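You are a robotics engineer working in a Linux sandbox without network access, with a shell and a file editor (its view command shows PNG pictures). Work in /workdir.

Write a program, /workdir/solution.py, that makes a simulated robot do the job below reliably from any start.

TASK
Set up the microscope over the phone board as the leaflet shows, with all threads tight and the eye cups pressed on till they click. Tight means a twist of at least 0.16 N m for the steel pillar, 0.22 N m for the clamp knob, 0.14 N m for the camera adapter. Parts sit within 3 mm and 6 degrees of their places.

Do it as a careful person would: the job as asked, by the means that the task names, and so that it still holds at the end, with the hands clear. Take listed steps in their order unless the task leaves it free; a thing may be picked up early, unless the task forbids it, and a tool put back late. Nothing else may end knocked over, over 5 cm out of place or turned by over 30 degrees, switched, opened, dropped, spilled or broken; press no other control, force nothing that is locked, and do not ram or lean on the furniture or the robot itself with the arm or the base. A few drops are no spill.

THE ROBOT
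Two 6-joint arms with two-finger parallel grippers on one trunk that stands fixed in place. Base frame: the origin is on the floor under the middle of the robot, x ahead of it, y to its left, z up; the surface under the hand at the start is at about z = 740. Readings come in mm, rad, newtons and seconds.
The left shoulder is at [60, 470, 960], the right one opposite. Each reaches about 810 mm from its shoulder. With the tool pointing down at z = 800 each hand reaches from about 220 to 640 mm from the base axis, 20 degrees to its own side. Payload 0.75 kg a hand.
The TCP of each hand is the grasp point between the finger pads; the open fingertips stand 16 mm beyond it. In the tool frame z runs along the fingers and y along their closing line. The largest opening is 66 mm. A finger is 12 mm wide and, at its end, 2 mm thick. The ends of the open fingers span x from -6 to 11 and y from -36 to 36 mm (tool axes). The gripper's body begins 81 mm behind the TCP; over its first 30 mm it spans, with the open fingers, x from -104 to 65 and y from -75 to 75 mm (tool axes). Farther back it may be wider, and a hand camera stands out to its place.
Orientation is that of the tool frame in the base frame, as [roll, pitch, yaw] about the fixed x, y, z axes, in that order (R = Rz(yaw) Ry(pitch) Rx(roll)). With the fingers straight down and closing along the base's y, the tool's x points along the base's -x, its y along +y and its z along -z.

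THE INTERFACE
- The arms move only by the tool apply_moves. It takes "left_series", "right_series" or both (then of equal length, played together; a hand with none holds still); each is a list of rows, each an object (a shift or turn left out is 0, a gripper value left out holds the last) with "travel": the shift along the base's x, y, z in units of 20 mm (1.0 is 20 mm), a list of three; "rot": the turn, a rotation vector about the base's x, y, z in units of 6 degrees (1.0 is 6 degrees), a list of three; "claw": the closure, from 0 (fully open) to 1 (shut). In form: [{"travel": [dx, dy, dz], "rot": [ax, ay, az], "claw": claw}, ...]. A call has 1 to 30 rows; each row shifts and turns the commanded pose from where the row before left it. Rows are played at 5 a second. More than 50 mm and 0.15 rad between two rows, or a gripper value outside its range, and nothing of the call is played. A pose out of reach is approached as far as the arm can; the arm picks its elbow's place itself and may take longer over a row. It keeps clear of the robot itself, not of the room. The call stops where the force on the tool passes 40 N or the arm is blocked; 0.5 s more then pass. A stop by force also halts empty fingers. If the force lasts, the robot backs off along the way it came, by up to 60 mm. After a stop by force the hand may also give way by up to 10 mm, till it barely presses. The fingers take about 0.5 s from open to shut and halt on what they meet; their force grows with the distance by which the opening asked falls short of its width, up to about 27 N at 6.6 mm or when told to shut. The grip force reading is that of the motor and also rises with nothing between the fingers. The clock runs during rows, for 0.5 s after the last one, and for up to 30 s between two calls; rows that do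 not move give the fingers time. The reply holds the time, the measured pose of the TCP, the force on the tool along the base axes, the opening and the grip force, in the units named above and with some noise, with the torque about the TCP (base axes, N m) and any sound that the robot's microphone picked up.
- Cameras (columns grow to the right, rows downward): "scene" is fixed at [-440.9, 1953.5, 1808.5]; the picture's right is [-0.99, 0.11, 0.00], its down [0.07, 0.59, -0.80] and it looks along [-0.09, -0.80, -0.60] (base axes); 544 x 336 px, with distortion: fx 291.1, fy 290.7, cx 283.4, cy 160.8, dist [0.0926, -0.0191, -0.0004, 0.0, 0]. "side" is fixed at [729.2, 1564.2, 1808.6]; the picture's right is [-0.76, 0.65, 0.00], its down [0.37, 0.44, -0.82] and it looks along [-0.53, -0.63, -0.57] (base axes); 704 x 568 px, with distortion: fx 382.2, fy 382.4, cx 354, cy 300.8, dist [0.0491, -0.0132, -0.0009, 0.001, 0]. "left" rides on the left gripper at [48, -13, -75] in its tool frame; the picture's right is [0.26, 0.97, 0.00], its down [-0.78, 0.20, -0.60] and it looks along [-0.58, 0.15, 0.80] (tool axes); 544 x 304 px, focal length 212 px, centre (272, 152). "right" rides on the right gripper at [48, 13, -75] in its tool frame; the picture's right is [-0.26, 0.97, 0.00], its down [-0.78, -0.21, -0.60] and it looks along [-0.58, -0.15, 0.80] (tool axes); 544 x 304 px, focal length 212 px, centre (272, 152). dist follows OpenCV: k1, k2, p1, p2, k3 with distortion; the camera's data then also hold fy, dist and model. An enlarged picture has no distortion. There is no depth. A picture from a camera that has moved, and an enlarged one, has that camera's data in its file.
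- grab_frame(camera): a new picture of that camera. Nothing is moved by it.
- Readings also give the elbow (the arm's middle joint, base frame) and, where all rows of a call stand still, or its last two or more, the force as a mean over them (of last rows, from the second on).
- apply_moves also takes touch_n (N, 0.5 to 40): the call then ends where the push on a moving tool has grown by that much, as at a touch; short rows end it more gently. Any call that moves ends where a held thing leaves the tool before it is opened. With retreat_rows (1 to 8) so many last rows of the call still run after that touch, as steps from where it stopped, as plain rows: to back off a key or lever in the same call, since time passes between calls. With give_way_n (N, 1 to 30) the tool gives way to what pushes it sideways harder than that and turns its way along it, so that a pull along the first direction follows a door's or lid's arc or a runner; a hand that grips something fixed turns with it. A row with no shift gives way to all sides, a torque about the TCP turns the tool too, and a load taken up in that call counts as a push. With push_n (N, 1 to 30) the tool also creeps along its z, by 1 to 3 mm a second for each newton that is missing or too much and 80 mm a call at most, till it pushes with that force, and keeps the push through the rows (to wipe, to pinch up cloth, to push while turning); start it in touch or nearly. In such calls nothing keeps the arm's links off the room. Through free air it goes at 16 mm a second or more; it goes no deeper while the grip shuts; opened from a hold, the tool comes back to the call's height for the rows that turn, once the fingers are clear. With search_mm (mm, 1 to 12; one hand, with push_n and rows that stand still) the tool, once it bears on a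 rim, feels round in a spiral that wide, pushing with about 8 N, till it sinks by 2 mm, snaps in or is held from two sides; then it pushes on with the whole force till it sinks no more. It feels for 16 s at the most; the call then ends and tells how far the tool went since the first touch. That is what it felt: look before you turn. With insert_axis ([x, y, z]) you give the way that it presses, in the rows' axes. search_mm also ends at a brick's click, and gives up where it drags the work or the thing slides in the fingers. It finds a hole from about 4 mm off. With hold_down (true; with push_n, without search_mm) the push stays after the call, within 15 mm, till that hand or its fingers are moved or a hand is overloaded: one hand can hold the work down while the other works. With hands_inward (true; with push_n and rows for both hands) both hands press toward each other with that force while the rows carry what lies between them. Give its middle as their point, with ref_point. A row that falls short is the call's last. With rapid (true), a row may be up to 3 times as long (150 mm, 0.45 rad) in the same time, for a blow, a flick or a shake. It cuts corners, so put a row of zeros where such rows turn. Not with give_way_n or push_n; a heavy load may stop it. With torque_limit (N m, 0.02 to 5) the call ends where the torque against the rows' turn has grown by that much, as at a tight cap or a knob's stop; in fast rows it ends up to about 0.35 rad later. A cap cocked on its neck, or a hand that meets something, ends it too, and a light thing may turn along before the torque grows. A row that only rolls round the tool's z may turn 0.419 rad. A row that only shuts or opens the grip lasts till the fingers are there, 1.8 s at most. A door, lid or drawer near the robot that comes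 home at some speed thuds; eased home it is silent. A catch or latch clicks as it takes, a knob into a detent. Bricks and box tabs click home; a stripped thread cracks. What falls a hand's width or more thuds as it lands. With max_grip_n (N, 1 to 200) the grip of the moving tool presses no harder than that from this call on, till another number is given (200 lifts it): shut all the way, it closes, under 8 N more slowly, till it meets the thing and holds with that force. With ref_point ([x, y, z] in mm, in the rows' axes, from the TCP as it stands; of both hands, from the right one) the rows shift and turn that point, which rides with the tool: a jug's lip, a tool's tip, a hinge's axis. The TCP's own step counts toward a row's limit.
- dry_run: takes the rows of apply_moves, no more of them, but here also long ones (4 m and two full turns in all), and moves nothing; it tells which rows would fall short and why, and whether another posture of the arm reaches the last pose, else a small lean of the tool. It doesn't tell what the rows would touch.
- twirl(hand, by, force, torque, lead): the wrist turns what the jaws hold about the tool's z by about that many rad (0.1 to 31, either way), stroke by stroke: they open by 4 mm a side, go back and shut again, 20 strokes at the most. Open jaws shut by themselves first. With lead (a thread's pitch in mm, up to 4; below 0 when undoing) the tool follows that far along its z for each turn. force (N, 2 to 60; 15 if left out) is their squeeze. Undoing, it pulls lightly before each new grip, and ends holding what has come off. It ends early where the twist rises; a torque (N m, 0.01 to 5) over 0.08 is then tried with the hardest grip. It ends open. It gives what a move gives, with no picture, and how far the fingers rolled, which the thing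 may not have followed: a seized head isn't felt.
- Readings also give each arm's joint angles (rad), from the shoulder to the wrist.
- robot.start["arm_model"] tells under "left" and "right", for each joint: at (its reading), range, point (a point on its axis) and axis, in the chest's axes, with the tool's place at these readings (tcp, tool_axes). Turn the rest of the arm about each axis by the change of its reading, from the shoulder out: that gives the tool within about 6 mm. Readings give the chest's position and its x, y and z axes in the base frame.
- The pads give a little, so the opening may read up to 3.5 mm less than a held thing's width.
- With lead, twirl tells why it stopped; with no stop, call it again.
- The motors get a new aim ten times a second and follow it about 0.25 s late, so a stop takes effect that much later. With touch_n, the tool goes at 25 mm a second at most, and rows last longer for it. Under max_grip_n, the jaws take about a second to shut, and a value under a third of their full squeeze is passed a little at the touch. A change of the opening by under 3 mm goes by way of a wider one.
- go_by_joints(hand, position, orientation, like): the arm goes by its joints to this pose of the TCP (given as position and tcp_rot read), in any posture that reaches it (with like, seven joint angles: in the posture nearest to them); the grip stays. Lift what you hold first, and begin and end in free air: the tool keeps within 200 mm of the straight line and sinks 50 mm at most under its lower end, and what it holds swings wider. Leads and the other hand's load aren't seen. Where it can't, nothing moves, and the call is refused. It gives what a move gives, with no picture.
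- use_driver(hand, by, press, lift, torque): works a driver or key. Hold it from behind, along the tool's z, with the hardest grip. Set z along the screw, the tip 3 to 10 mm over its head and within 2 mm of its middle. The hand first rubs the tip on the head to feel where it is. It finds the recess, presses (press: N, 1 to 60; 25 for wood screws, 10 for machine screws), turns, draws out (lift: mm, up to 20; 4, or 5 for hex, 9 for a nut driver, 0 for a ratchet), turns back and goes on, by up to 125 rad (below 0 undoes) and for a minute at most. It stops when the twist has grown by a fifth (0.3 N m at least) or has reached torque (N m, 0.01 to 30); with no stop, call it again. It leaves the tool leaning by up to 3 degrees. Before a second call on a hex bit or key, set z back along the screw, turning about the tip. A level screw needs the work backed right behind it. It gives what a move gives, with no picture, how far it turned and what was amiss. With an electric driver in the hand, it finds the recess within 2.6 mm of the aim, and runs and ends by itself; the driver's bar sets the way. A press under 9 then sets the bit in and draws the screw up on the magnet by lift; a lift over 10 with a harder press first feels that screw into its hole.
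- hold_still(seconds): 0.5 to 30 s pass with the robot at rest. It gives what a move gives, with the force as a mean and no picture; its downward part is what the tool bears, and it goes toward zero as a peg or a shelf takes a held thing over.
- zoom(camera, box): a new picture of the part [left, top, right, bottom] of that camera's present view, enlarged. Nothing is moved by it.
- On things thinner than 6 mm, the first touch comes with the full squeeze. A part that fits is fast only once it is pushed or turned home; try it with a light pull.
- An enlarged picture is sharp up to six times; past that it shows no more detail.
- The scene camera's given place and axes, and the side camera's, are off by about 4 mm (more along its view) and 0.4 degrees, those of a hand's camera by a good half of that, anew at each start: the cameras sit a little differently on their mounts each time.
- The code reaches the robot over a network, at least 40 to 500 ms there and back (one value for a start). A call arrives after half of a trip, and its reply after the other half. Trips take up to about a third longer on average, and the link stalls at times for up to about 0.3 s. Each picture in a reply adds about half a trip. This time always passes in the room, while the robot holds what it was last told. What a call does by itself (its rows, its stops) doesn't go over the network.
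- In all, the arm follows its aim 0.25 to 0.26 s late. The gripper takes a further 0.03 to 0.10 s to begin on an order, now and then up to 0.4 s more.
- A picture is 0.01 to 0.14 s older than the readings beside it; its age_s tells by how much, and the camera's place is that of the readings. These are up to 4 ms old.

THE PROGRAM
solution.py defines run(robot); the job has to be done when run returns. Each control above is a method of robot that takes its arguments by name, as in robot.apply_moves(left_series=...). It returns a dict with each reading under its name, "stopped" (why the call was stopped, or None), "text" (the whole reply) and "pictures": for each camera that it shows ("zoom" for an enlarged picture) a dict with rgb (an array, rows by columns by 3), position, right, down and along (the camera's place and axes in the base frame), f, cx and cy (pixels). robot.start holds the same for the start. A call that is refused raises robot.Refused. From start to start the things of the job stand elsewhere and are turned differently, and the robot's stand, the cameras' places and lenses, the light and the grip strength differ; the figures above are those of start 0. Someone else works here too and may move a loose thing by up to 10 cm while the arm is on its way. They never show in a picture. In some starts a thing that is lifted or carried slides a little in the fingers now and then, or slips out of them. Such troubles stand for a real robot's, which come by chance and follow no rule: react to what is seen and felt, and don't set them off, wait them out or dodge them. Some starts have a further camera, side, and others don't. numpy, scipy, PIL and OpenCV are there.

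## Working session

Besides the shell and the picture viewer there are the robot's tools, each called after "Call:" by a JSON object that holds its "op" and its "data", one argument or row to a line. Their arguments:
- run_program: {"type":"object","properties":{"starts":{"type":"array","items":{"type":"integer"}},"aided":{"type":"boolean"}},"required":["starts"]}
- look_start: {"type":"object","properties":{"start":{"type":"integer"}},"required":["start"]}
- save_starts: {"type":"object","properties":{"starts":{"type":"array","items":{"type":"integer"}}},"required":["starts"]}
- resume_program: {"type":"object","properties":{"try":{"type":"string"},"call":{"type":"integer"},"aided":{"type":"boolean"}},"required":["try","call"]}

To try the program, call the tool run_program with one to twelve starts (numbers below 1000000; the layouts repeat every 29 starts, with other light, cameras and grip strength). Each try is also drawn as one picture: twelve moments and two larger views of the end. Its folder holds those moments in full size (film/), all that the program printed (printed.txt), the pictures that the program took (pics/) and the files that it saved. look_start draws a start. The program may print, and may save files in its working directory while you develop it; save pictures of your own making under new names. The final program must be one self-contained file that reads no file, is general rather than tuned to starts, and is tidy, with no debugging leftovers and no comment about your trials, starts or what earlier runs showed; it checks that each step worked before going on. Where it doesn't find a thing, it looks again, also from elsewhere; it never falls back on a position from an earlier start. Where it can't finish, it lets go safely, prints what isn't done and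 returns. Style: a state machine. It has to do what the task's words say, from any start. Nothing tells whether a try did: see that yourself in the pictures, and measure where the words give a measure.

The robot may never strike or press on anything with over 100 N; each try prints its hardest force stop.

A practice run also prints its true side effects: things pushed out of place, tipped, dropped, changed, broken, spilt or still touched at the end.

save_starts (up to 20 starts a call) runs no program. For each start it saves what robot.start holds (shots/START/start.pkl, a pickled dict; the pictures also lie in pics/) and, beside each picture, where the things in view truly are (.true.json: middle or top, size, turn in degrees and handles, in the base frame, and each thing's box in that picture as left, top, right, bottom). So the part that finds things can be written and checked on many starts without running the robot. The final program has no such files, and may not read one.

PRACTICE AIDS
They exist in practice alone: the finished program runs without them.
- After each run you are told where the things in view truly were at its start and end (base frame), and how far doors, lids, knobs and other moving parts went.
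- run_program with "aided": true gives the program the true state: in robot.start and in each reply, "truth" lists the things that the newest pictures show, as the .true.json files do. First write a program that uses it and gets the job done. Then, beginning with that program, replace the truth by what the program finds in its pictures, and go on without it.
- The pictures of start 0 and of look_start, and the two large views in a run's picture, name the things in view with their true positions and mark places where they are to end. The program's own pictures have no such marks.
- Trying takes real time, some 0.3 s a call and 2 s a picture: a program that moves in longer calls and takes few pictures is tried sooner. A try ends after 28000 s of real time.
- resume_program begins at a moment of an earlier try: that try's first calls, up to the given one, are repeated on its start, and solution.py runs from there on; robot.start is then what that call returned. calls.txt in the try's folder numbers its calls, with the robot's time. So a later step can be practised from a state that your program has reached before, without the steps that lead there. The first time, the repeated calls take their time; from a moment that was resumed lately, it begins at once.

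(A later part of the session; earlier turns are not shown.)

```bash
cd /workdir && cat src/30_vision.py
```

```text
# --------------------------------------------------------------------------
# Pictures, and fitting shapes to their edges
# --------------------------------------------------------------------------

BINS = 8

# How the materials look beside the table top, on a log scale:
# (share, brightness, redness, blueness, and the spread of each).
TABLE_LOOK = [(0.85, 0, 0, 0, 0.15, 0.04, 0.035), (0.15, -0.45, 0.02, 0, 0.3, 0.05, 0.04)]
LOOKS = {
    BLACK: [(0.6, -0.8, 0.25, 0.1, 0.4, 0.07, 0.06), (0.4, -1.1, 0.1, 0.03, 0.3, 0.09, 0.06)],
    WHITE: [(0.65, 0.48, 0.27, 0.07, 0.17, 0.06, 0.06), (0.35, -0.1, 0.2, 0.06, 0.35, 0.08, 0.06)],
    METAL: [(0.4, -0.42, 0.04, 0.02, 0.22, 0.07, 0.05), (0.6, 0.05, 0.24, 0.1, 0.45, 0.08, 0.06)],
    RED: [(1.0, -0.7, 1.15, -0.03, 0.35, 0.3, 0.15)],
    YELLOW: [(1.0, 0.2, 0.27, -0.5, 0.35, 0.15, 0.22)],
    CYAN: [(1.0, 0.0, -0.52, 0.3, 0.25, 0.2, 0.09)],
    BLUE: [(1.0, -0.55, -0.3, 0.6, 0.35, 0.2, 0.2)],
    GREEN: [(0.7, -0.35, 0.1, -0.02, 0.25, 0.08, 0.07), (0.3, -0.2, 0.22, 0.02, 0.45, 0.1, 0.1)],
    GREY: [(1.0, -0.1, 0.25, 0.1, 0.3, 0.06, 0.05)],
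}


def density(tones, look):
    return sum(row[0] / np.prod(row[4:]) * np.exp(-0.5 * (((tones - row[1:4]) / row[4:]) ** 2).sum(-1))
               for row in np.array(look, np.float32))


class Picture:
    """One picture with its lens. `T` is the camera's pose (x right, y down, z along), and
    `blockers` are the bodies that ride with the camera, given in its axes. `tint` is the
    table's redness and blueness in this camera."""

    def __init__(self, data, T, blockers=(), tint=None):
        self.rgb, self.T, self.blockers, self.tint = data["rgb"], T, list(blockers), tint
        self.f, self.centre = float(data["f"]), np.array([data["cx"], data["cy"]], float) - 0.5
        self.height, self.width = self.rgb.shape[:2]
        self._fields = {}

    def relief(self):
        """The picture's slopes along x and y, and the factor that gives them in units of its noise."""
        image = self.rgb.astype(np.float32)
        grey = image.mean(2, keepdims=True)
        gx, gy = self.slopes(cv2.GaussianBlur(grey + 1.5 * cv2.GaussianBlur(image - grey, (0, 0), 0.7), (0, 0), 0.9))
        boost = 60 / (cv2.GaussianBlur(grey, (0, 0), 1.5) + 22)
        noise = max(0.35, float(np.percentile(np.sqrt((gx[::3, ::3] ** 2).mean(2)) * boost[::3, ::3], 45)))
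        return gx, gy, boost / noise, noise

    def tones(self):
        """Brightness, redness and blueness on a log scale, at half size."""
        v = np.log(cv2.resize(self.rgb.astype(np.float32), None, fx=0.5, fy=0.5, interpolation=cv2.INTER_AREA) + 8)
        return np.stack([v.mean(-1), v[..., 0] - v[..., 1], v[..., 2] - v[..., 1]], -1)

    def clear(self):
        """Which half-size pixels the fingers leave free."""
        rays = self.rays(4)
        free = self.in_sight(self.T[:3, 3] + 500 * rays.reshape(-1, 3), [], None).reshape(rays.shape[:2])
        return cv2.resize(cv2.erode(free.astype(np.uint8), np.ones((3, 3))), self.tones.shape[1::-1]) > 0

    def table_tint(self):
        """The commonest redness and blueness among the pixels that look down at the table."""
        tints = self.tones[self.clear & (self.rays(2)[..., 2] < -0.7)][::7, 1:]
        some = tints[::max(1, len(tints) // 200)]
        near = np.linalg.norm(some[:, None] - tints, axis=2) < 0.06
        colourful = np.minimum(np.linalg.norm(some, axis=1), 0.2) ** 2
        return np.median(tints[near[np.argmax(near.sum(1) * colourful)]], axis=0)

    def odds(self):
        """For each material and, last, for the table: the log odds at each half-size pixel
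        against the background."""
        tones, tint = self.tones[self.clear], self.tint
        for reach in (0.12, 0.08, 0.06):
            table = tones[np.linalg.norm(tones[:, 1:] - tint, axis=1) < reach]
            table = table if len(table) > 300 else tones * (1, 0, 0) + np.r_[0, self.tint]
            tint = np.median(table[:, 1:], axis=0)
        tones = self.tones - np.r_[np.percentile(table[:, 0], 60), tint].astype(np.float32)
        materials = np.array([density(tones, look) for look in [LOOKS[k] for k in range(len(LOOKS))] + [TABLE_LOOK]])
        background = 0.7 * materials[-1] + 0.3 * materials[:-1].mean(0) + 0.05
        odds = np.minimum(np.log(0.12 + 0.88 * (materials + 0.02) / background), 2.2) * self.clear
        return np.pad(odds, ((0, 0), (1, 1), (1, 1))).astype(np.float32)

    def likeness(self, shape, poses, odds=None):
        """For each pose, the evidence from the colours that the shape is there (per pixel of
        a plain picture)."""
        odds = self.odds if odds is None else odds
        T = (inv(self.T) @ poses).astype(np.float32)
        patches = shape.patches.astype(np.float32)
        x = T[:, :3, :3] @ patches[:, :3].T + T[:, :3, 3:]
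        depth = np.maximum(x[:, 2], 20)
        area = np.maximum(-(T[:, :3, :3] @ patches[:, 3:6].T * x).sum(1), 0) * patches[:, 7] / depth ** 3
        u, v = (np.clip((self.f * x[:, k] / depth + self.centre[k] + 0.5) / 2 + 1, 0, odds.shape[2 - k] - 1).astype(int)
                for k in (0, 1))
        return (odds[patches[:, 6].astype(int), v, u] * area * (x[:, 2] > 20)).sum(1) * 200 ** 2

    def forget(self):
        """Frees the memory that the edge fits took."""
        self._fields = {}
        self.__dict__.pop("relief", None)

    @staticmethod
    def slopes(image):
        return (cv2.Sobel(image, cv2.CV_32F, 1, 0, scale=0.125), cv2.Sobel(image, cv2.CV_32F, 0, 1, scale=0.125))

    def project(self, points):
        """Pixels of points given in the camera's axes."""
        return self.f * points[..., :2] / np.maximum(points[..., 2:], 1.0) + self.centre

    def pixels(self, points):
        """Pixels of points given in the base frame."""
        return self.project(apply(inv(self.T), points))

    def rays(self, step):
        """Lines of sight (base axes) through the middles of cells of so many pixels."""
        v, u = np.mgrid[:self.height // step, :self.width // step]
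        flat = ((np.stack([u, v], -1) + 0.5) * step - 0.5 - self.centre) / self.f
        return unit(np.concatenate([flat, np.ones(u.shape + (1,))], -1)) @ self.T[:3, :3].T

    def inside(self, pixels, border=2):
        return ((pixels > border) & (pixels + border < (self.width - 1, self.height - 1))).all(-1)

    def sample(self, image, pixels):
        flat = pixels.reshape(len(pixels), -1, 2).astype(np.float32)
        out = cv2.remap(image, flat[..., 0], flat[..., 1], cv2.INTER_LINEAR, borderMode=cv2.BORDER_REPLICATE)
        return out.reshape(pixels.shape[:-1] + (-1,))

    def field(self, scale):
        """For each edge direction, how near each pixel of the shrunk picture is to such an edge."""
        if scale not in self._fields:
            tone = np.log(self.rgb.astype(np.float32) + 22) * 60
            small = cv2.resize(tone, None, fx=1 / scale, fy=1 / scale, interpolation=cv2.INTER_AREA)
            gx, gy = self.slopes(cv2.GaussianBlur(1.5 * small - 0.5 * small.mean(2, keepdims=True), (0, 0), 0.8))
            xx, yy, xy = (gx * gx).mean(2), (gy * gy).mean(2), (gx * gy).mean(2)
            angle = 0.5 * np.arctan2(2 * xy, xx - yy)
            power = np.sqrt(xx + yy)
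            v, u = np.mgrid[:len(small), :small.shape[1]].astype(np.float32)
            ridge = np.ones(power.shape, bool)
            for sign in (1, -1):
                ridge &= power >= cv2.remap(power, u + sign * np.cos(angle), v + sign * np.sin(angle),
                                            cv2.INTER_LINEAR, borderMode=cv2.BORDER_REPLICATE)
            strength = ridge * power ** 2 / (power ** 2 + (4 * self.relief[3]) ** 2)
            planes = []
            for k in range(BINS):
                plane = (strength * np.cos(angle - k * np.pi / BINS) ** 12).astype(np.float32)
                near = np.minimum(cv2.GaussianBlur(plane, (0, 0), 1.3) * 3.3, 1)
                planes.append(near - 0.6 * cv2.GaussianBlur(near, (0, 0), 5))
            self._fields[scale] = np.array(planes)
        return self._fields[scale]

    def crossings(self, pixels, normals, reach):
        """The edges met along each normal: their distances and how clear they are."""
        s = np.arange(-reach - 1, reach + 2, dtype=float)
        tangents = normals[:, ::-1] * (1, -1)
        grid = (pixels[:, None, None] + s[:, None, None] * normals[:, None, None]
                + np.arange(-3, 4, 1.5)[:, None] * tangents[:, None, None])
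        gx, gy = (self.sample(slope, grid).mean(2) for slope in self.relief[:2])
        nx, ny = normals[:, 0, None, None], normals[:, 1, None, None]
        across = np.sqrt(((gx * nx + gy * ny) ** 2).mean(2))
        along = ((gx * ny - gy * nx) ** 2).mean(2)[:, 1:-1]
        a, b, c = across[:, :-2], across[:, 1:-1], across[:, 2:]
        peak = (b >= a) & (b > c) & self.inside(grid[:, 1:-1, 2], 1)
        place = s[1:-1] + np.clip(0.5 * (c - a) / np.maximum(2 * b - a - c, 1e-6), -0.5, 0.5)
        power = b * self.sample(self.relief[2], grid[:, 1:-1, 2])[..., 0]
        clear = peak * power ** 3 / (power ** 3 + 2.6 ** 3) * (b ** 2 / (b ** 2 + 4 * along + 1e-9)) ** 2
        clear *= 0.6 + 0.4 * power / (power + 12)
        best = np.argsort(-clear, axis=1)[:, :5]
        return np.take_along_axis(place, best, 1), np.take_along_axis(clear, best, 1)

    def in_sight(self, points, bodies, own):
        """Which points (base frame) no body hides from the camera."""
        eye = self.T[:3, 3]
        free = np.ones(len(points), bool)
        rays = unit(points - eye)
        for body in list(bodies) + [Body(b.shape, self.T @ b.T, b.margin) for b in self.blockers]:
            to = body.middle - eye
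            near = free & (to @ to - np.maximum(rays @ to, 0) ** 2 < (body.shape.size + 3) ** 2)
            if near.any():
                back = inv(body.T)
                margin = 0.0 if body is own else body.margin
                free[near] = ~body.shape.hides(apply(back, eye), apply(back, points[near]), margin)
        return free

    def outline(self, body, bodies):
        """The body's visible edge points: camera-frame points, pixels, normals, weights."""
        T = inv(self.T) @ body.T
        p, t, w, out, index = body.shape.outline(inv(T)[:3, 3])
        x = apply(T, p)
        pixels = self.project(x)
        keep = (x[:, 2] > 15) & self.inside(pixels, 4)
        keep[keep] = self.in_sight(apply(body.T, p[keep]), bodies, body)
        x, pixels = x[keep], pixels[keep]
        along = self.project(x + t[keep] @ T[:3, :3].T) - pixels
        length = np.linalg.norm(along, axis=1)
        w = w[keep] * np.minimum(length * body.shape.step / 6, 1)
        return x, pixels, unit(along[:, ::-1] * (1, -1)), w, index[keep]


class Body:
    """A shape at a pose."""

    def __init__(self, shape, T, margin=0.0):
        self.shape, self.T, self.margin = shape, T, margin

    @property
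    def middle(self):
        return apply(self.T, self.shape.middle)

    def corners(self, margin=0.0):
        return apply(self.T, list(itertools.product(*zip(self.shape.low - margin, self.shape.high + margin))))


class Unknown:
    """A pose that a fit may change, with the bodies and cameras that ride on it."""

    def __init__(self, T, cov, riders):
        self.T, self.start, self.info = T, T, np.linalg.inv(cov)
        self.cov, self.riders = cov, [(r, inv(T) @ r.T) for r in riders]

    def place(self, T):
        self.T = T
        for rider, mount in self.riders:
            rider.T = T @ mount

    def carries(self, thing):
        return any(thing is rider for rider, _ in self.riders)


class Fit:
    """Moves the unknown poses till the bodies' edges lie on the pictures' edges."""

    def __init__(self, pictures, bodies, unknowns, others=()):
        self.pictures, self.bodies, self.unknowns = pictures, bodies, unknowns
        self.solids = list(bodies) + [b for b in others if not any(b is a for a in bodies)]
        self.support = {}

    def traces(self, only=None):
        """For each body in each picture: its edge points and how their pixels follow the unknowns."""
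        for picture, body in itertools.product(self.pictures, self.bodies):
            signs = [u.carries(body) - u.carries(picture) for u in self.unknowns]
            if not any(signs) or (only is not None and not signs[only]):
                continue
            x, pixels, normals, weights, index = picture.outline(body, self.solids)
            if len(x) < 3:
                continue
            lens = np.zeros((len(x), 2, 3))
            lens[:, 0, 0] = lens[:, 1, 1] = picture.f / x[:, 2]
            lens[:, :, 2] = -picture.f * x[:, :2] / x[:, 2:] ** 2
            flow = np.zeros((len(x), 2, 6 * len(signs)))
            for k, (unknown, sign) in enumerate(zip(self.unknowns, signs)):
                if sign:
                    T = inv(picture.T) @ unknown.T
                    rows = lens @ T[:3, :3]
                    local = apply(inv(T), x)[:, None]
                    flow[:, :, 6 * k:6 * k + 6] = sign * np.concatenate([rows, np.cross(local, rows)], 2)
            yield picture, body, pixels, normals, weights, flow, index

    def glance(self, k, rounds=10):
        """Brings a very unsure pose near by the colours alone."""
        unknown, rng = self.unknowns[k], np.random.default_rng(0)
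        root, mean, scatter = np.linalg.cholesky(unknown.cov), np.zeros(6), 1.7 * np.eye(6)
        for _ in range(rounds):
            z = rng.multivariate_normal(mean, scatter, 1200)
            moves = unknown.T @ nudges(z @ root.T) @ inv(unknown.T)
            score = np.zeros(len(z))
            for picture, body in itertools.product(self.pictures, self.bodies):
                if unknown.carries(body) != unknown.carries(picture):
                    way = moves if unknown.carries(body) else np.linalg.inv(moves)
                    score += picture.likeness(body.shape, way @ body.T)
            best = z[np.argsort(0.002 * abs(score.max()) * (z ** 2).sum(1) - score)[:60]]
            mean, scatter = best.mean(0), 1.5 * np.cov(best.T) + 1e-5 * np.eye(6)
        unknown.place(unknown.T @ nudge(root @ mean))
        unknown.cov = root @ (4 * scatter + 0.003 * np.eye(6)) @ root.T

    def search(self, k, keep=1):
        """Tries many poses within one unknown's spread and returns the best few that differ."""
        unknown, rng = self.unknowns[k], np.random.default_rng(0)
        traces = [(p, px, n, w, flow[:, :, 6 * k:6 * k + 6]) for p, _, px, n, w, flow, _ in self.traces(k)]
        if not traces:
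            return [unknown.T]
        every = max(1, sum(len(t[1]) for t in traces) // 220)
        traces = [(p, px[::every], n[::every], w[::every], flow[::every]) for p, px, n, w, flow in traces]
        root = np.linalg.cholesky(unknown.cov)
        across = np.vstack([np.einsum("nk,nkj->nj", n, flow) for _, _, n, _, flow in traces]) @ root
        _, gain, axes = np.linalg.svd(across / np.sqrt(len(across)), full_matrices=False)
        if gain[0] < 0.8:
            return [unknown.T]

        def score(z, scale):
            total = -0.012 * np.maximum((z ** 2).sum(1) - 6, 0) * sum(t[3].sum() for t in traces) / 6
            delta = (z @ axes @ root.T).astype(np.float32)
            for picture, pixels, normals, weights, flow in traces:
                field = picture.field(scale)
                moved = pixels[..., None].astype(np.float32) + flow.astype(np.float32) @ delta.T
                u, v = ((moved + 0.5) / scale).astype(int).transpose(1, 0, 2)
                bins = np.round(np.arctan2(normals[:, 1], normals[:, 0]) / np.pi * BINS).astype(int) % BINS
                there = (u >= 0) & (v >= 0) & (u < field.shape[2]) & (v < field.shape[1])
                total += weights @ (field[bins[:, None], v * there, u * there] * there)
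            return total

        scale = next(s for s in (1, 2, 3, 4, 6) if s == 6 or np.prod(np.maximum(gain * 2.2 / s, 1)) < 2500)
        z = rng.normal(size=(3000, len(gain))) * np.where(gain > 0.7 * scale, 1.25, 0.3)
        z[0] = 0
        while True:
            for size in (1.2, 0.6):
                z = self.distinct(z, score(z, scale), gain / scale, 8)
                step = np.minimum(size * scale / gain, 0.7)
                z = np.vstack([z, np.repeat(z, 70, 0) + rng.normal(size=(70 * len(z), len(gain))) * step])
            if scale == 1:
                break
            scale //= 2
        z = self.distinct(z, score(z, 1), gain / 1.5, keep)
        return [unknown.T @ nudge(root @ axes.T @ row) for row in z]

    @staticmethod
    def distinct(z, scores, gain, count):
        z, chosen = z[np.argsort(-scores)], []
        while len(z) and len(chosen) < count:
            chosen.append(z[0])
            z = z[np.linalg.norm((z - z[0]) * gain, axis=1) > 1.5]
        return np.array(chosen)

    def refine(self, widths=(3.0, 1.8, 1.1, 0.8)):
        """Gauss-Newton on softly chosen edges; returns the evidence for the result."""
        size = 6 * len(self.unknowns)
        prior = block_diag(*[u.info for u in self.unknowns])
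        for width in widths:
            self.rows = []
            for picture, body, pixels, normals, weights, flow, index in self.traces():
                places, clear = picture.crossings(pixels, normals, int(2.5 * width + 2))
                self.rows.append((picture, body, np.einsum("nk,nkj->nj", normals, flow), places, clear, weights,
                                  pixels, normals, index))
            self.support = {}
            if not self.rows:
                return -np.inf
            J, places, clear, weights = (np.concatenate([r[k] for r in self.rows]) for k in (2, 3, 4, 5))
            away = np.concatenate([offset(u.start, u.T) for u in self.unknowns])
            delta = np.zeros(size)
            for _ in range(5):
                gaps = places - (J @ delta)[:, None]
                match = clear * np.exp(-0.5 * (gaps / width) ** 2)
                found = match.sum(1)
                trust = weights * found / (found + 0.25) * 0.25 / width ** 2
                gap = (match * gaps).sum(1) / (found + 1e-9)
                seen = (J.T * trust) @ J
                delta += np.linalg.solve(seen + prior, J.T @ (trust * gap) - prior @ (away + delta))
            for k, unknown in enumerate(self.unknowns):
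                unknown.place(unknown.T @ nudge(delta[6 * k:6 * k + 6]))
        self.cov, self.seen = np.linalg.inv(seen + prior), seen
        hit = np.minimum((clear * np.exp(-0.5 * (gaps / 1.2) ** 2)).max(1) / 0.7, 1)
        ends = np.cumsum([len(r[5]) for r in self.rows])
        for row, hits in zip(self.rows, np.split(hit, ends[:-1])):
            got, total = self.support.get(id(row[1]), (0.0, 0.0))
            self.support[id(row[1])] = (got + hits @ row[5], total + row[5].sum())
        away = away + delta
        self.surprise = float(np.sqrt(away @ prior @ away))
        return float((hit - 0.3) @ weights) - 0.5 * self.surprise ** 2

    def run(self, tries=3):
        """Searches each unknown in turn, then refines all of them together."""
        best = -np.inf
        for k, unknown in enumerate(self.unknowns):
            before, results = [u.T for u in self.unknowns], []
            for T in self.search(k, tries):
                for u, old in zip(self.unknowns, before):
                    u.place(old)
                unknown.place(T)
                alone = Fit(self.pictures, self.bodies, [unknown], self.solids)
                results.append((alone.refine((2.5, 1.2)), unknown.T))
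            unknown.place(max(results, key=lambda r: r[0])[1])
        return max(best, self.refine((1.8, 1.1, 0.8)))

    def share(self, body):
        """The share of the body's expected edges that the pictures show."""
        got, total = self.support.get(id(body), (0.0, 0.0))
        return got / (total + 3)
```

```bash
cd /workdir && cat src/40_arm.py src/50_scene.py src/55_calibration.py
```

```text
# --------------------------------------------------------------------------
# One arm: kinematics, the errors of its readings, and joint-level moves
# --------------------------------------------------------------------------

UPPER_ARM, FOREARM, HAND = np.array([59.55, 0, 300.0]), 300.0, 199.74
LOWEST = np.array([-3.0, -1.7, 0.48, -2.95, 0.14, -2.98])
HIGHEST = np.array([3.0, 1.235, 2.75, 2.95, 1.95, 2.98])
FRICTION = np.array([4.7, 12.5, 6.0, 2.0, 2.5, 1.7]) / 1000
SOFTNESS = np.array([20.0, 3.3, 3.3, 18.0, 15.0, 60.0]) / 1000
JOINT_AXES = (2, 1, 1, 2, 1, 2)
LINKS = np.array([EYE, EYE, pose(p=UPPER_ARM), shift(0, 0, FOREARM), EYE, EYE, shift(0, 0, HAND)])
LEVERS = np.array([600.0, 600.0, 450.0, 150.0, 220.0, 90.0])
CAMERA, FRAME = np.array([47.7, -12.6, -75.0]), np.array([544.0, 304.0])


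class Trouble(Exception):
    """A step did not go as planned; it may be tried again."""


class Blocked(Trouble):
    """A move was stopped on its way."""


def link_frames(q):
    """Frames of the six joints and of the tool, seen from the shoulder (q may hold many postures)."""
    steps = np.tile(LINKS, q.shape[:-1] + (1, 1, 1))
    cos, sin = np.cos(q), np.sin(q)
    for k, axis in enumerate(JOINT_AXES):
        i, j = (axis + 1) % 3, (axis + 2) % 3
        steps[..., k, i, i] = steps[..., k, j, j] = cos[..., k]
        steps[..., k, j, i], steps[..., k, i, j] = sin[..., k], -sin[..., k]
    return list(itertools.accumulate((steps[..., k, :, :] for k in range(7)), np.matmul))


def jacobian(q):
    frames = link_frames(q)
    axes = np.array([T[:3, k] for T, k in zip(frames, JOINT_AXES)])
    levers = frames[6][:3, 3] - np.array([T[:3, 3] for T in frames[:6]])
    return np.vstack([np.cross(axes, levers).T, axes.T])


def joint_solution(T):
    """Joints for one or many tool poses seen from the shoulder, with the wrist bent forward."""
    wrist = T[..., :3, 3] - HAND * T[..., :3, 2]
    x, y, z = wrist[..., 0], wrist[..., 1], wrist[..., 2]
    upper, lean = norm(UPPER_ARM), np.arctan2(UPPER_ARM[0], UPPER_ARM[2])
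    elbow = np.arccos(np.clip((x * x + y * y + z * z - upper ** 2 - FOREARM ** 2) / (2 * upper * FOREARM), -1, 1))
    q = np.zeros(T.shape[:-2] + (6,))
    q[..., 0], q[..., 2] = np.arctan2(y, x), elbow + lean
    q[..., 1] = (np.arctan2(np.hypot(x, y), z) - lean
                 - np.arctan2(FOREARM * np.sin(elbow), upper + FOREARM * np.cos(elbow)))
    M = np.swapaxes(link_frames(q)[2][..., :3, :3], -1, -2) @ T[..., :3, :3]
    q[..., 3] = np.arctan2(M[..., 1, 2], M[..., 0, 2])
    q[..., 4] = np.arccos(np.clip(M[..., 2, 2], -1, 1))
    q[..., 5] = np.arctan2(M[..., 2, 1], -M[..., 2, 0])
    return q


def leeway(q):
    """How far each posture is from the nearest joint limit or singular pose, in rad."""
    return (np.minimum(q - LOWEST, HIGHEST - q) * (1, 3, 1, 1, 1, 1)).min(-1)


def sag(q):
    """How far the arm's own weight turns each joint beyond its aim."""
    upper = np.sin(q[1] + 0.196)
    fore, hand = np.sin(q[1] + q[2]), link_frames(q)[6][:3, 2] @ (np.cos(q[0]), np.sin(q[0]), 0)
    elbow = 0.0098 * fore + 0.0012 * hand
    return np.array([0, 0.017 * upper + elbow, elbow, 0, 0.002 * hand, 0])


class Arm:
    def __init__(self, rig, name, side):
        self.rig, self.name = rig, name
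        self.shoulder = np.array([60.0, 470.0 * side, 960.0])
        self.signs = np.array([-side, 1, 1, -side, 1, -side])
        self.errors = np.zeros(15)
        self.read(rig.robot.start)
        first = rig.robot.start["pictures"][name]
        self.given_mount = pose((inv(self.read_tool) @ camera_pose(first))[:3, :3], CAMERA * (1, side, 1))
        self.given_shift = (camera_pose(first) - self.read_tool @ self.given_mount)[:3, 3]
        self.tint = Picture(first, camera_pose(first), finger_bodies(inv(self.mount()), self.opening)).table_tint()
        self.aim = self.goal = self.q
        self.trim = np.zeros(6)
        self.claw, self.held, self.parked = OPEN, None, False
        self.home = self.solve(shift(300, 430 * side, 1080) @ turn_y(np.pi))

    def read(self, reply):
        self.read_tool = pose(Rotation.from_euler("xyz", reply[self.name + "_tcp_rot"]).as_matrix(),
                              reply[self.name + "_position"])
        self.q = joint_solution(pose(p=-self.shoulder) @ self.read_tool)
        self.opening, self.grip = reply[self.name + "_grip_width"], reply[self.name + "_grip_force"]
        self.force = np.array(reply.get(self.name + "_mean force", reply[self.name + "_wrist_force"]))
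        self.moment = np.array(reply[self.name + "_moment"])

    def tool(self, q=None, errors=None):
        """The tool's true pose at these joint readings."""
        errors = self.errors if errors is None else errors
        return pose(p=self.shoulder + errors[6:9]) @ link_frames((self.q if q is None else q) + errors[:6])[6]

    def mount(self, errors=None):
        return self.given_mount @ nudge((self.errors if errors is None else errors)[9:])

    def solve(self, T):
        """Joint readings at which the tool is truly at T."""
        return wrap(joint_solution(pose(p=-self.shoulder - self.errors[6:9]) @ T) - self.errors[:6])

    def balls(self, postures, opening, load=None):
        """For each posture, balls (x, y, z, radius) that fill the hand, its load and the forearm."""
        frames = link_frames(postures + self.errors[:6])
        finger = FINGER_BALLS + (0, opening / 2, 0, 0)
        hand = [finger, finger * (1, -1, 1, 1), PALM_BALLS, np.r_[apply(self.given_mount, (0, 0, -10)), 21]]
        hand = np.vstack(hand + ([] if load is None else [load]))
        groups = [(frames[6], hand), (frames[2], FOREARM_BALLS)]
        middles = [b[:, :3] @ np.swapaxes(T[:, :3, :3], 1, 2) + T[:, None, :3, 3] for T, b in groups]
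        radii = np.r_[hand[:, 3], FOREARM_BALLS[:, 3]]
        return np.concatenate(middles, 1) + self.shoulder + self.errors[6:9], radii

    def camera(self, q=None):
        return self.tool(q) @ self.mount()

    def line(self, A, B, step=8.0):
        """Joints along the straight way from A to B, or None where there is no such way."""
        change = offset(A, B)
        count = int(max(norm(change[:3]) / step, norm(change[3:]) / 0.05)) + 2
        path = self.solve(np.array([between(A, B, t) for t in np.linspace(0, 1, count)]))
        return path if leeway(path).min() > -0.06 and abs(np.diff(path, axis=0)).max() < 0.5 else None

    @staticmethod
    def timed(path, speed):
        """One posture for each row along the path, easing in and out (speed in mm/s)."""
        dense = np.vstack([path[0]] + [np.linspace(a, b, int(abs(b - a).max() / 0.04) + 2)[1:]
                                       for a, b in zip(path, path[1:])])
        tools = link_frames(dense)[6]
        turns = Rotation.from_matrix(tools[1:, :3, :3] @ np.swapaxes(tools[:-1, :3, :3], 1, 2)).magnitude()
        rows = np.max([np.linalg.norm(np.diff(tools[:, :3, 3], axis=0), axis=1) / min(speed / 5, 38),
                       turns / min(speed / 500, 0.115), abs(np.diff(dense, axis=0)).max(1) / 0.2], axis=0) + 1e-9
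        marks = np.r_[0, np.cumsum(rows)]
        count = int(marks[-1] + 1) + (2 if marks[-1] > 1.5 else 0)
        pace = np.minimum(np.minimum(np.arange(count) + 1, count - np.arange(count)) * 0.34, 1)
        times = np.cumsum(pace) / pace.sum() * marks[-1]
        return list(np.array([np.interp(times, marks, column) for column in dense.T]).T)

    def give(self, q, force, at):
        """How far a force (N, base axes) at a point of the tool frame turns each joint."""
        lever = link_frames(q)[6][:3, :3] @ at
        return SOFTNESS * (jacobian(q).T @ np.r_[force, np.cross(lever, force)]) / 1000

    def follow(self, postures, opening=None, push=None, **options):
        """Plays one posture a row. Each joint is aimed off by its sag and, while it has to move, by its
        friction; `push` is a force that the held part is to press with."""
        self.claw = self.claw if opening is None else opening
        load = (0, 0, 0), (0, 0, 0)
        if self.held:
            load = -self.held.weight * UP, apply(self.held.T, self.held.thing.shape.middle)
        rest, friction = self.q, FRICTION * (1 + 0.055 * norm(load[0]))
        for first in range(0, len(postures), 30):
            rows, before = [], link_frames(self.aim)[6]
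            for q in postures[first:first + 30]:
                way = np.sign(q - rest) * (abs(q - rest) * LEVERS > 0.4)
                rest, self.goal, pressing = np.where(way, q, rest), q, 0
                if push is not None:
                    pressing = self.give(q, push, self.held.T[:3, 3])
                    way = np.where(abs(pressing) > FRICTION / 4, np.sign(pressing), way)
                self.aim = rest - sag(q) - self.give(q, *load) + friction * way + pressing + self.trim
                after = link_frames(self.aim)[6]
                rows.append({"travel": ((after - before)[:3, 3] / 20).tolist(),
                             "rot": (rotvec(after[:3, :3] @ before[:3, :3].T) / (6 * DEG)).tolist(),
                             "claw": float(np.clip(1 - self.claw / OPEN, 0, 1))})
                before = after
            reply = self.rig.call("apply_moves", **{self.name + "_series": rows}, **options)
            if reply["stopped"] or any("reach" in key for key in reply):
                self.goal, self.aim = self.q, self.q - sag(self.q) - self.give(self.q, *load)
                raise Blocked(f"the {self.name} arm was stopped: {reply['stopped']}")

    def fingers(self, *openings):
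        """Works the fingers while the arm stays where it is."""
        for opening in openings:
            self.follow([self.q], opening)

    def travel(self, corners, speed=190.0, **options):
        corners, self.trim = [self.goal] + list(corners), np.zeros(6)
        self.follow([q for pair in zip(corners, corners[1:]) for q in self.timed(pair, speed)], **options)

    def slide(self, T, speed=60.0, **options):
        path = self.line(self.tool(self.goal), T)
        if path is None:
            raise Trouble(f"the {self.name} arm cannot go straight on")
        self.follow(self.timed(path, speed), **options)

    def settle(self, miss, limit, tries=4):
        """Aims at the goal again, in free air, till miss(tool) is under the limit."""
        for _ in range(tries):
            if miss(self.tool()) < limit:
                break
            self.trim = np.clip(self.trim + 0.25 * (self.goal - self.q), -0.008, 0.008)
            self.follow([self.goal])
        return miss(self.tool())

    def jump(self, q):
        """Goes by the robot's own joint move, which also brings aim and command together."""
        T = pose(p=self.shoulder) @ link_frames(q)[6]
        self.rig.call("go_by_joints", hand=self.name, position=T[:3, 3].tolist(),
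                      orientation=Rotation.from_matrix(T[:3, :3]).as_euler("xyz").tolist(),
                      like=np.insert(q * self.signs, 2, 0).tolist())
        self.aim, self.goal, self.trim = q, self.q, np.zeros(6)

    def snap(self, points=None, box=None):
        """A picture of this hand's camera, enlarged round the given points or to a box of pixels."""
        if points is not None:
            local = apply(inv(self.camera()), points)
            pixels = self.rig.lens * local[:, :2] / np.maximum(local[:, 2:], 10) + FRAME / 2
            low, high = np.clip(pixels.min(0), 0, FRAME), np.clip(pixels.max(0), 0, FRAME)
            half = FRAME / 2 * np.clip(((high - low) / FRAME).max(), 0.2, 1)
            middle = np.clip((low + high) / 2, half, FRAME - half)
            box = np.r_[middle - half, middle + half].tolist()
        if box is None:
            data = self.rig.call("grab_frame", camera=self.name)["pictures"][self.name]
        else:
            data = self.rig.call("zoom", camera=self.name, box=box)["pictures"]["zoom"]
        q = joint_solution(pose(p=-self.shoulder - self.given_shift) @ camera_pose(data) @ inv(self.given_mount))
        picture = Picture(data, self.camera(q), finger_bodies(inv(self.mount()), self.opening), self.tint)
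        picture.q, picture.tool = q, self.tool(q)
        return picture


def camera_pose(data):
    u, _, v = np.linalg.svd(np.array([data["right"], data["down"], data["along"]], float).T)
    return pose(u @ v, data["position"])


class Rig:
    """The robot with its two arms and its latest readings."""

    def __init__(self, robot):
        self.robot, self.lens, self.sounds = robot, robot.start["pictures"]["right"]["f"], []
        self.right, self.left = Arm(self, "right", -1), Arm(self, "left", 1)
        self.arms = [self.right, self.left]

    def blank(self, T, blockers, rows=304):
        """A picture without content, for telling what a hand's camera would show."""
        return Picture({"rgb": np.zeros((rows, 544, 3), np.uint8), "f": self.lens, "cx": 272, "cy": 152}, T, blockers)

    def call(self, tool, **arguments):
        try:
            reply = getattr(self.robot, tool)(**arguments)
        except self.robot.Refused as reason:
            raise Trouble(f"{tool} was refused: {reason}") from None
        for arm in self.arms:
            if arm.name + "_position" in reply:
                arm.read(reply)
        self.sounds += [line for line in reply["text"].splitlines() if "click" in line or "thud" in line or "crack" in line]
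        return reply


# --------------------------------------------------------------------------
# The scene: what stands where, and ways through it
# --------------------------------------------------------------------------

class Thing(Body):
    """A part of the kit or another known thing. Once mounted, it has the pose `seat` on its `host`."""

    def __init__(self, name, T):
        super().__init__(SHAPES[name], T)
        self.name, self.host, self.seat = name, None, None

    def chain(self):
        return [self] + (self.host.chain() if self.host else [])


def block(low, high, T=EYE):
    """A space that the arms keep out of."""
    return Body(Shape(1e4).box(low, high, GREY).done(), T)


class Scene:
    FAR = 50.0

    def __init__(self):
        self.base, self.things, self.blocks = None, [], []
        self.trunk = block((-300, -560, 0), (180, 560, 832))
        for y in (470, -470):
            self.trunk.shape.lathe([(100, 832, 940, GREY)], shift(60, y, 0))
        self.random = np.random.default_rng(1)

    def named(self, name):
        return [thing for thing in self.things if thing.name == name]

    def mount(self, thing, host, seat):
        thing.host, thing.seat = host, seat
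        for each in sorted(self.things, key=lambda t: len(t.chain())):
            if each.host:
                each.T = each.host.T @ each.seat

    def slide(self, change, point, share):
        """Moves the base over the table by a share of what a change of pose does at a point."""
        moved = pose(p=point + share * (apply(change, point) - point) * (1, 1, 0))
        moved = moved @ turn_z(share * heading(change)) @ pose(p=-point)
        self.base.T = moved @ self.base.T
        self.mount(self.base, None, None)
        return moved

    def obstacles(self, *without):
        return [self.trunk] + self.blocks + [t for t in self.things if not any(t is w for w in without)]

    def gaps(self, middles, radii, bodies):
        """The least distance of each row of balls to the table and to each of the bodies."""
        radii = np.broadcast_to(radii, middles.shape[:-1])
        gaps = [(middles[..., 2] - radii).min(-1) - TABLE]
        low, high = middles.min((0, 1)) - radii.max() - self.FAR, middles.max((0, 1)) + radii.max() + self.FAR
        for body in bodies:
            if norm(body.middle - np.clip(body.middle, low, high)) < body.shape.size:
                near = ((middles - body.middle) ** 2).sum(-1) < (body.shape.size + radii + self.FAR) ** 2
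                gap = np.full(radii.shape, self.FAR)
                gap[near] = body.shape.distance(apply(inv(body.T), middles[near])) - radii[near]
                gaps.append(gap.min(-1))
        return np.minimum(gaps, self.FAR)

    def room(self, arm, postures, opening=None):
        """For each posture, the free space round the arm and what it holds."""
        load = arm.held and arm.held.balls()
        middles, radii = arm.balls(np.atleast_2d(postures), arm.opening if opening is None else opening, load)
        return self.gaps(middles, radii, self.obstacles(arm.held and arm.held.thing)).min(0)

    def route(self, arm, target, opening=None, margin=22.0):
        """Corners of a free way in joint space from where the arm is to the target."""
        start, opening = arm.goal, max(arm.opening, opening or 0)
        ends = np.array([start, target])
        tight = self.room(arm, ends, opening) - 1.5

        def length(a, b):
            return np.linalg.norm((a - b) * LEVERS, axis=-1)

        def free(a, b):
            way = np.linspace(a, b, int(length(a, b) / 12) + 2)
            need = np.minimum((tight + 0.12 * length(way[:, None], ends)).min(1), margin)
            return all((self.room(arm, way[part], opening) > need[part]).all()
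                       for part in (slice(2, None, 6), slice(None)) if len(way[part]))

        def near(q, reach):
            steps = self.random.normal(size=(14, 6)) * (0.4, 0.4, 0.5, 0.5, 0.5, 0.5) + (0, -0.7, 0, 0, 0, 0)
            return [v for v in np.clip(q + reach * steps, LOWEST + 0.1, HIGHEST - 0.1) if free(q, v)]

        if free(start, target):
            return [target]
        firsts, lasts, tried = [start], [target], {(0, 0)}
        for reach in (0.15, 0.3, 0.5, 0.8, 0.3, 1.1):
            firsts, lasts = firsts + near(start, reach), lasts + near(target, reach)
            pairs = sorted(set(itertools.product(range(len(firsts)), range(len(lasts)))) - tried,
                           key=lambda p: (length(start, firsts[p[0]]) + length(firsts[p[0]], lasts[p[1]])
                                          + length(lasts[p[1]], target)))
            for i, j in pairs[::max(1, len(pairs) // 40)]:
                tried.add((i, j))
                if free(firsts[i], lasts[j]):
                    return [firsts[i]] * (i > 0) + [lasts[j]] * (j > 0) + [target]
        raise Trouble(f"there is no free way for the {arm.name} arm")

    def go(self, arm, target, opening=None):
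        """Takes the arm to a posture, once the other one is out of the way."""
        for other in arm.rig.arms:
            if other is not arm:
                self.park(other)
        arm.parked = False
        arm.travel(self.route(arm, target, opening), opening=opening)

    def park(self, arm):
        if not arm.parked:
            arm.travel(self.route(arm, arm.home))
            arm.jump(arm.home)
            arm.parked = True

    def viewpoints(self, arm, point, near, far, opening, slant=50 * DEG, above=8 * DEG, margin=22.0):
        """Free postures from which the hand's camera has the point a little above its picture's middle."""
        count, draw = 4000, self.random.uniform
        angles = np.c_[draw(-np.pi, np.pi, count), np.pi - slant * np.sqrt(draw(0, 1, count)), draw(-np.pi, np.pi, count)]
        cameras = np.tile(EYE, (count, 1, 1))
        cameras[:, :3, :3] = Rotation.from_euler("ZYZ", angles).as_matrix()
        cameras[:, :3, 3] = point - cameras[:, :3, 2] * draw(near, far, (count, 1))
        postures = arm.solve(cameras @ turn_x(-above) @ inv(arm.mount()))
        postures = postures[(leeway(postures) > 0.2) & (abs(postures[:, 3]) < 1.9) & (postures[:, 4] < 1.7)][:400]
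        return postures[self.room(arm, postures, opening) > margin] if len(postures) else postures


# --------------------------------------------------------------------------
# Calibration: the readings are off by degrees, so each arm learns its errors
# from views of its own fingers and of the fixed base
# --------------------------------------------------------------------------

class Calibration:
    ARM_SPREAD = np.r_[0.02, 0.015, 0.02, 0.06, 0.06, 0.06, [4.0] * 3, [2.0] * 3, [0.3 * DEG] * 3]
    SCATTER = spread(0.35, 0.35, 0.12, 0.12)

    def __init__(self, rig, base):
        self.arms, self.base, self.first_guess, self.views = rig.arms, base, base.T, []
        self.prior = np.r_[self.ARM_SPREAD, self.ARM_SPREAD, 40.0, 40.0, 8 * DEG]
        self.state, self.cov = np.zeros(33), np.diag(self.prior ** 2)

    def base_pose(self, state):
        return self.first_guess @ shift(*state[30:32], 0) @ turn_z(state[32])

    def camera(self, arm, q, state):
        """The camera's pose as seen from the base, or from the tool if q is None."""
        errors = state[15 * self.arms.index(arm):][:15]
        return (EYE if q is None else inv(self.base_pose(state)) @ arm.tool(q, errors)) @ arm.mount(errors)

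    def slope(self, arm, q):
        """How the camera's pose, in its own axes, follows the unknown errors."""
        back, J = inv(self.camera(arm, q, self.state)), np.zeros((6, 33))
        for k in np.r_[15 * self.arms.index(arm) + np.arange(15), 30:33]:
            D = (back @ self.camera(arm, q, self.state + 1e-5 * np.eye(33)[k]) - EYE) / 1e-5
            J[:, k] = np.r_[D[:3, 3], D[2, 1], D[0, 2], D[1, 0]]
        return J

    def doubt(self, arm, q):
        """Covariance of the camera's pose at this posture."""
        J = self.slope(arm, q)
        return J @ self.cov @ J.T + self.SCATTER

    def learn_fingers(self, arm, picture):
        """Fits the camera to the ends of its own open fingers; tells whether they were seen well."""
        picture.T, picture.blockers, fingers = arm.given_mount, [], finger_bodies(EYE, arm.opening)
        fit = Fit([picture], fingers, [Unknown(picture.T, spread(2.5, 2.5, 0.3, 0.3), [picture])])
        fit.run()
        note("fingers", arm.name, fit.share(fingers[0]), fit.share(fingers[1]), offset(arm.given_mount, picture.T), fit=fit)  # DEV
        good = min(fit.share(finger) for finger in fingers) > 0.6
        if good:
            self.add(arm, None, picture.T, fit.seen, spread(0.15, 0.2, 0.05, 0.05))
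        return good

    def learn(self, arm, picture, others=()):
        """Fits the camera to the base in the picture; tells whether that gave a good view."""
        unknown = Unknown(picture.T, 2 * self.doubt(arm, picture.q) + spread(2, 2, 0.4, 0.4), [picture])
        fit = Fit([picture], [self.base], [unknown], others)
        fit.glance(0)
        fit.run(4)
        note("learn", arm.name, fit.share(self.base), fit.surprise, fit=fit)  # DEV
        good = fit.share(self.base) > 0.62 and fit.support[id(self.base)][0] > 60
        if good:
            self.add(arm, picture.q, inv(self.base.T) @ picture.T, fit.seen, self.SCATTER)
        return good

    def add(self, arm, q, seen, sharpness, scatter):
        self.views.append((arm, q, seen, np.linalg.inv(np.linalg.inv(sharpness + 1e-4 * np.eye(6)) + scatter)))
        for robust in (0, 0, 1, 1):
            info, pull = np.diag(self.prior ** -2), -self.state / self.prior ** 2
            for seer, q, seen, weight in self.views:
                miss, J = offset(self.camera(seer, q, self.state), seen), self.slope(seer, q)
                weight = weight / (1 + robust * miss @ weight @ miss / 25)
                info, pull = info + J.T @ weight @ J, pull + J.T @ weight @ miss
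            self.cov = np.linalg.inv(info)
            self.state = self.state + self.cov @ pull
        self.base.T = self.base_pose(self.state)
        for k, each in enumerate(self.arms):
            each.errors = self.state[15 * k:15 * k + 15]

    def count(self, arm, fingers=False):
        return sum(seer is arm and (q is None) == fingers for seer, q, _, _ in self.views)

    def most_telling(self, arm, postures):
        """The posture whose view would teach the most, without going far for it."""
        def gain(q):
            return np.linalg.slogdet(self.doubt(arm, q))[1] - norm((q - arm.goal) * LEVERS) / 500
        return max(postures[:25], key=gain)
```

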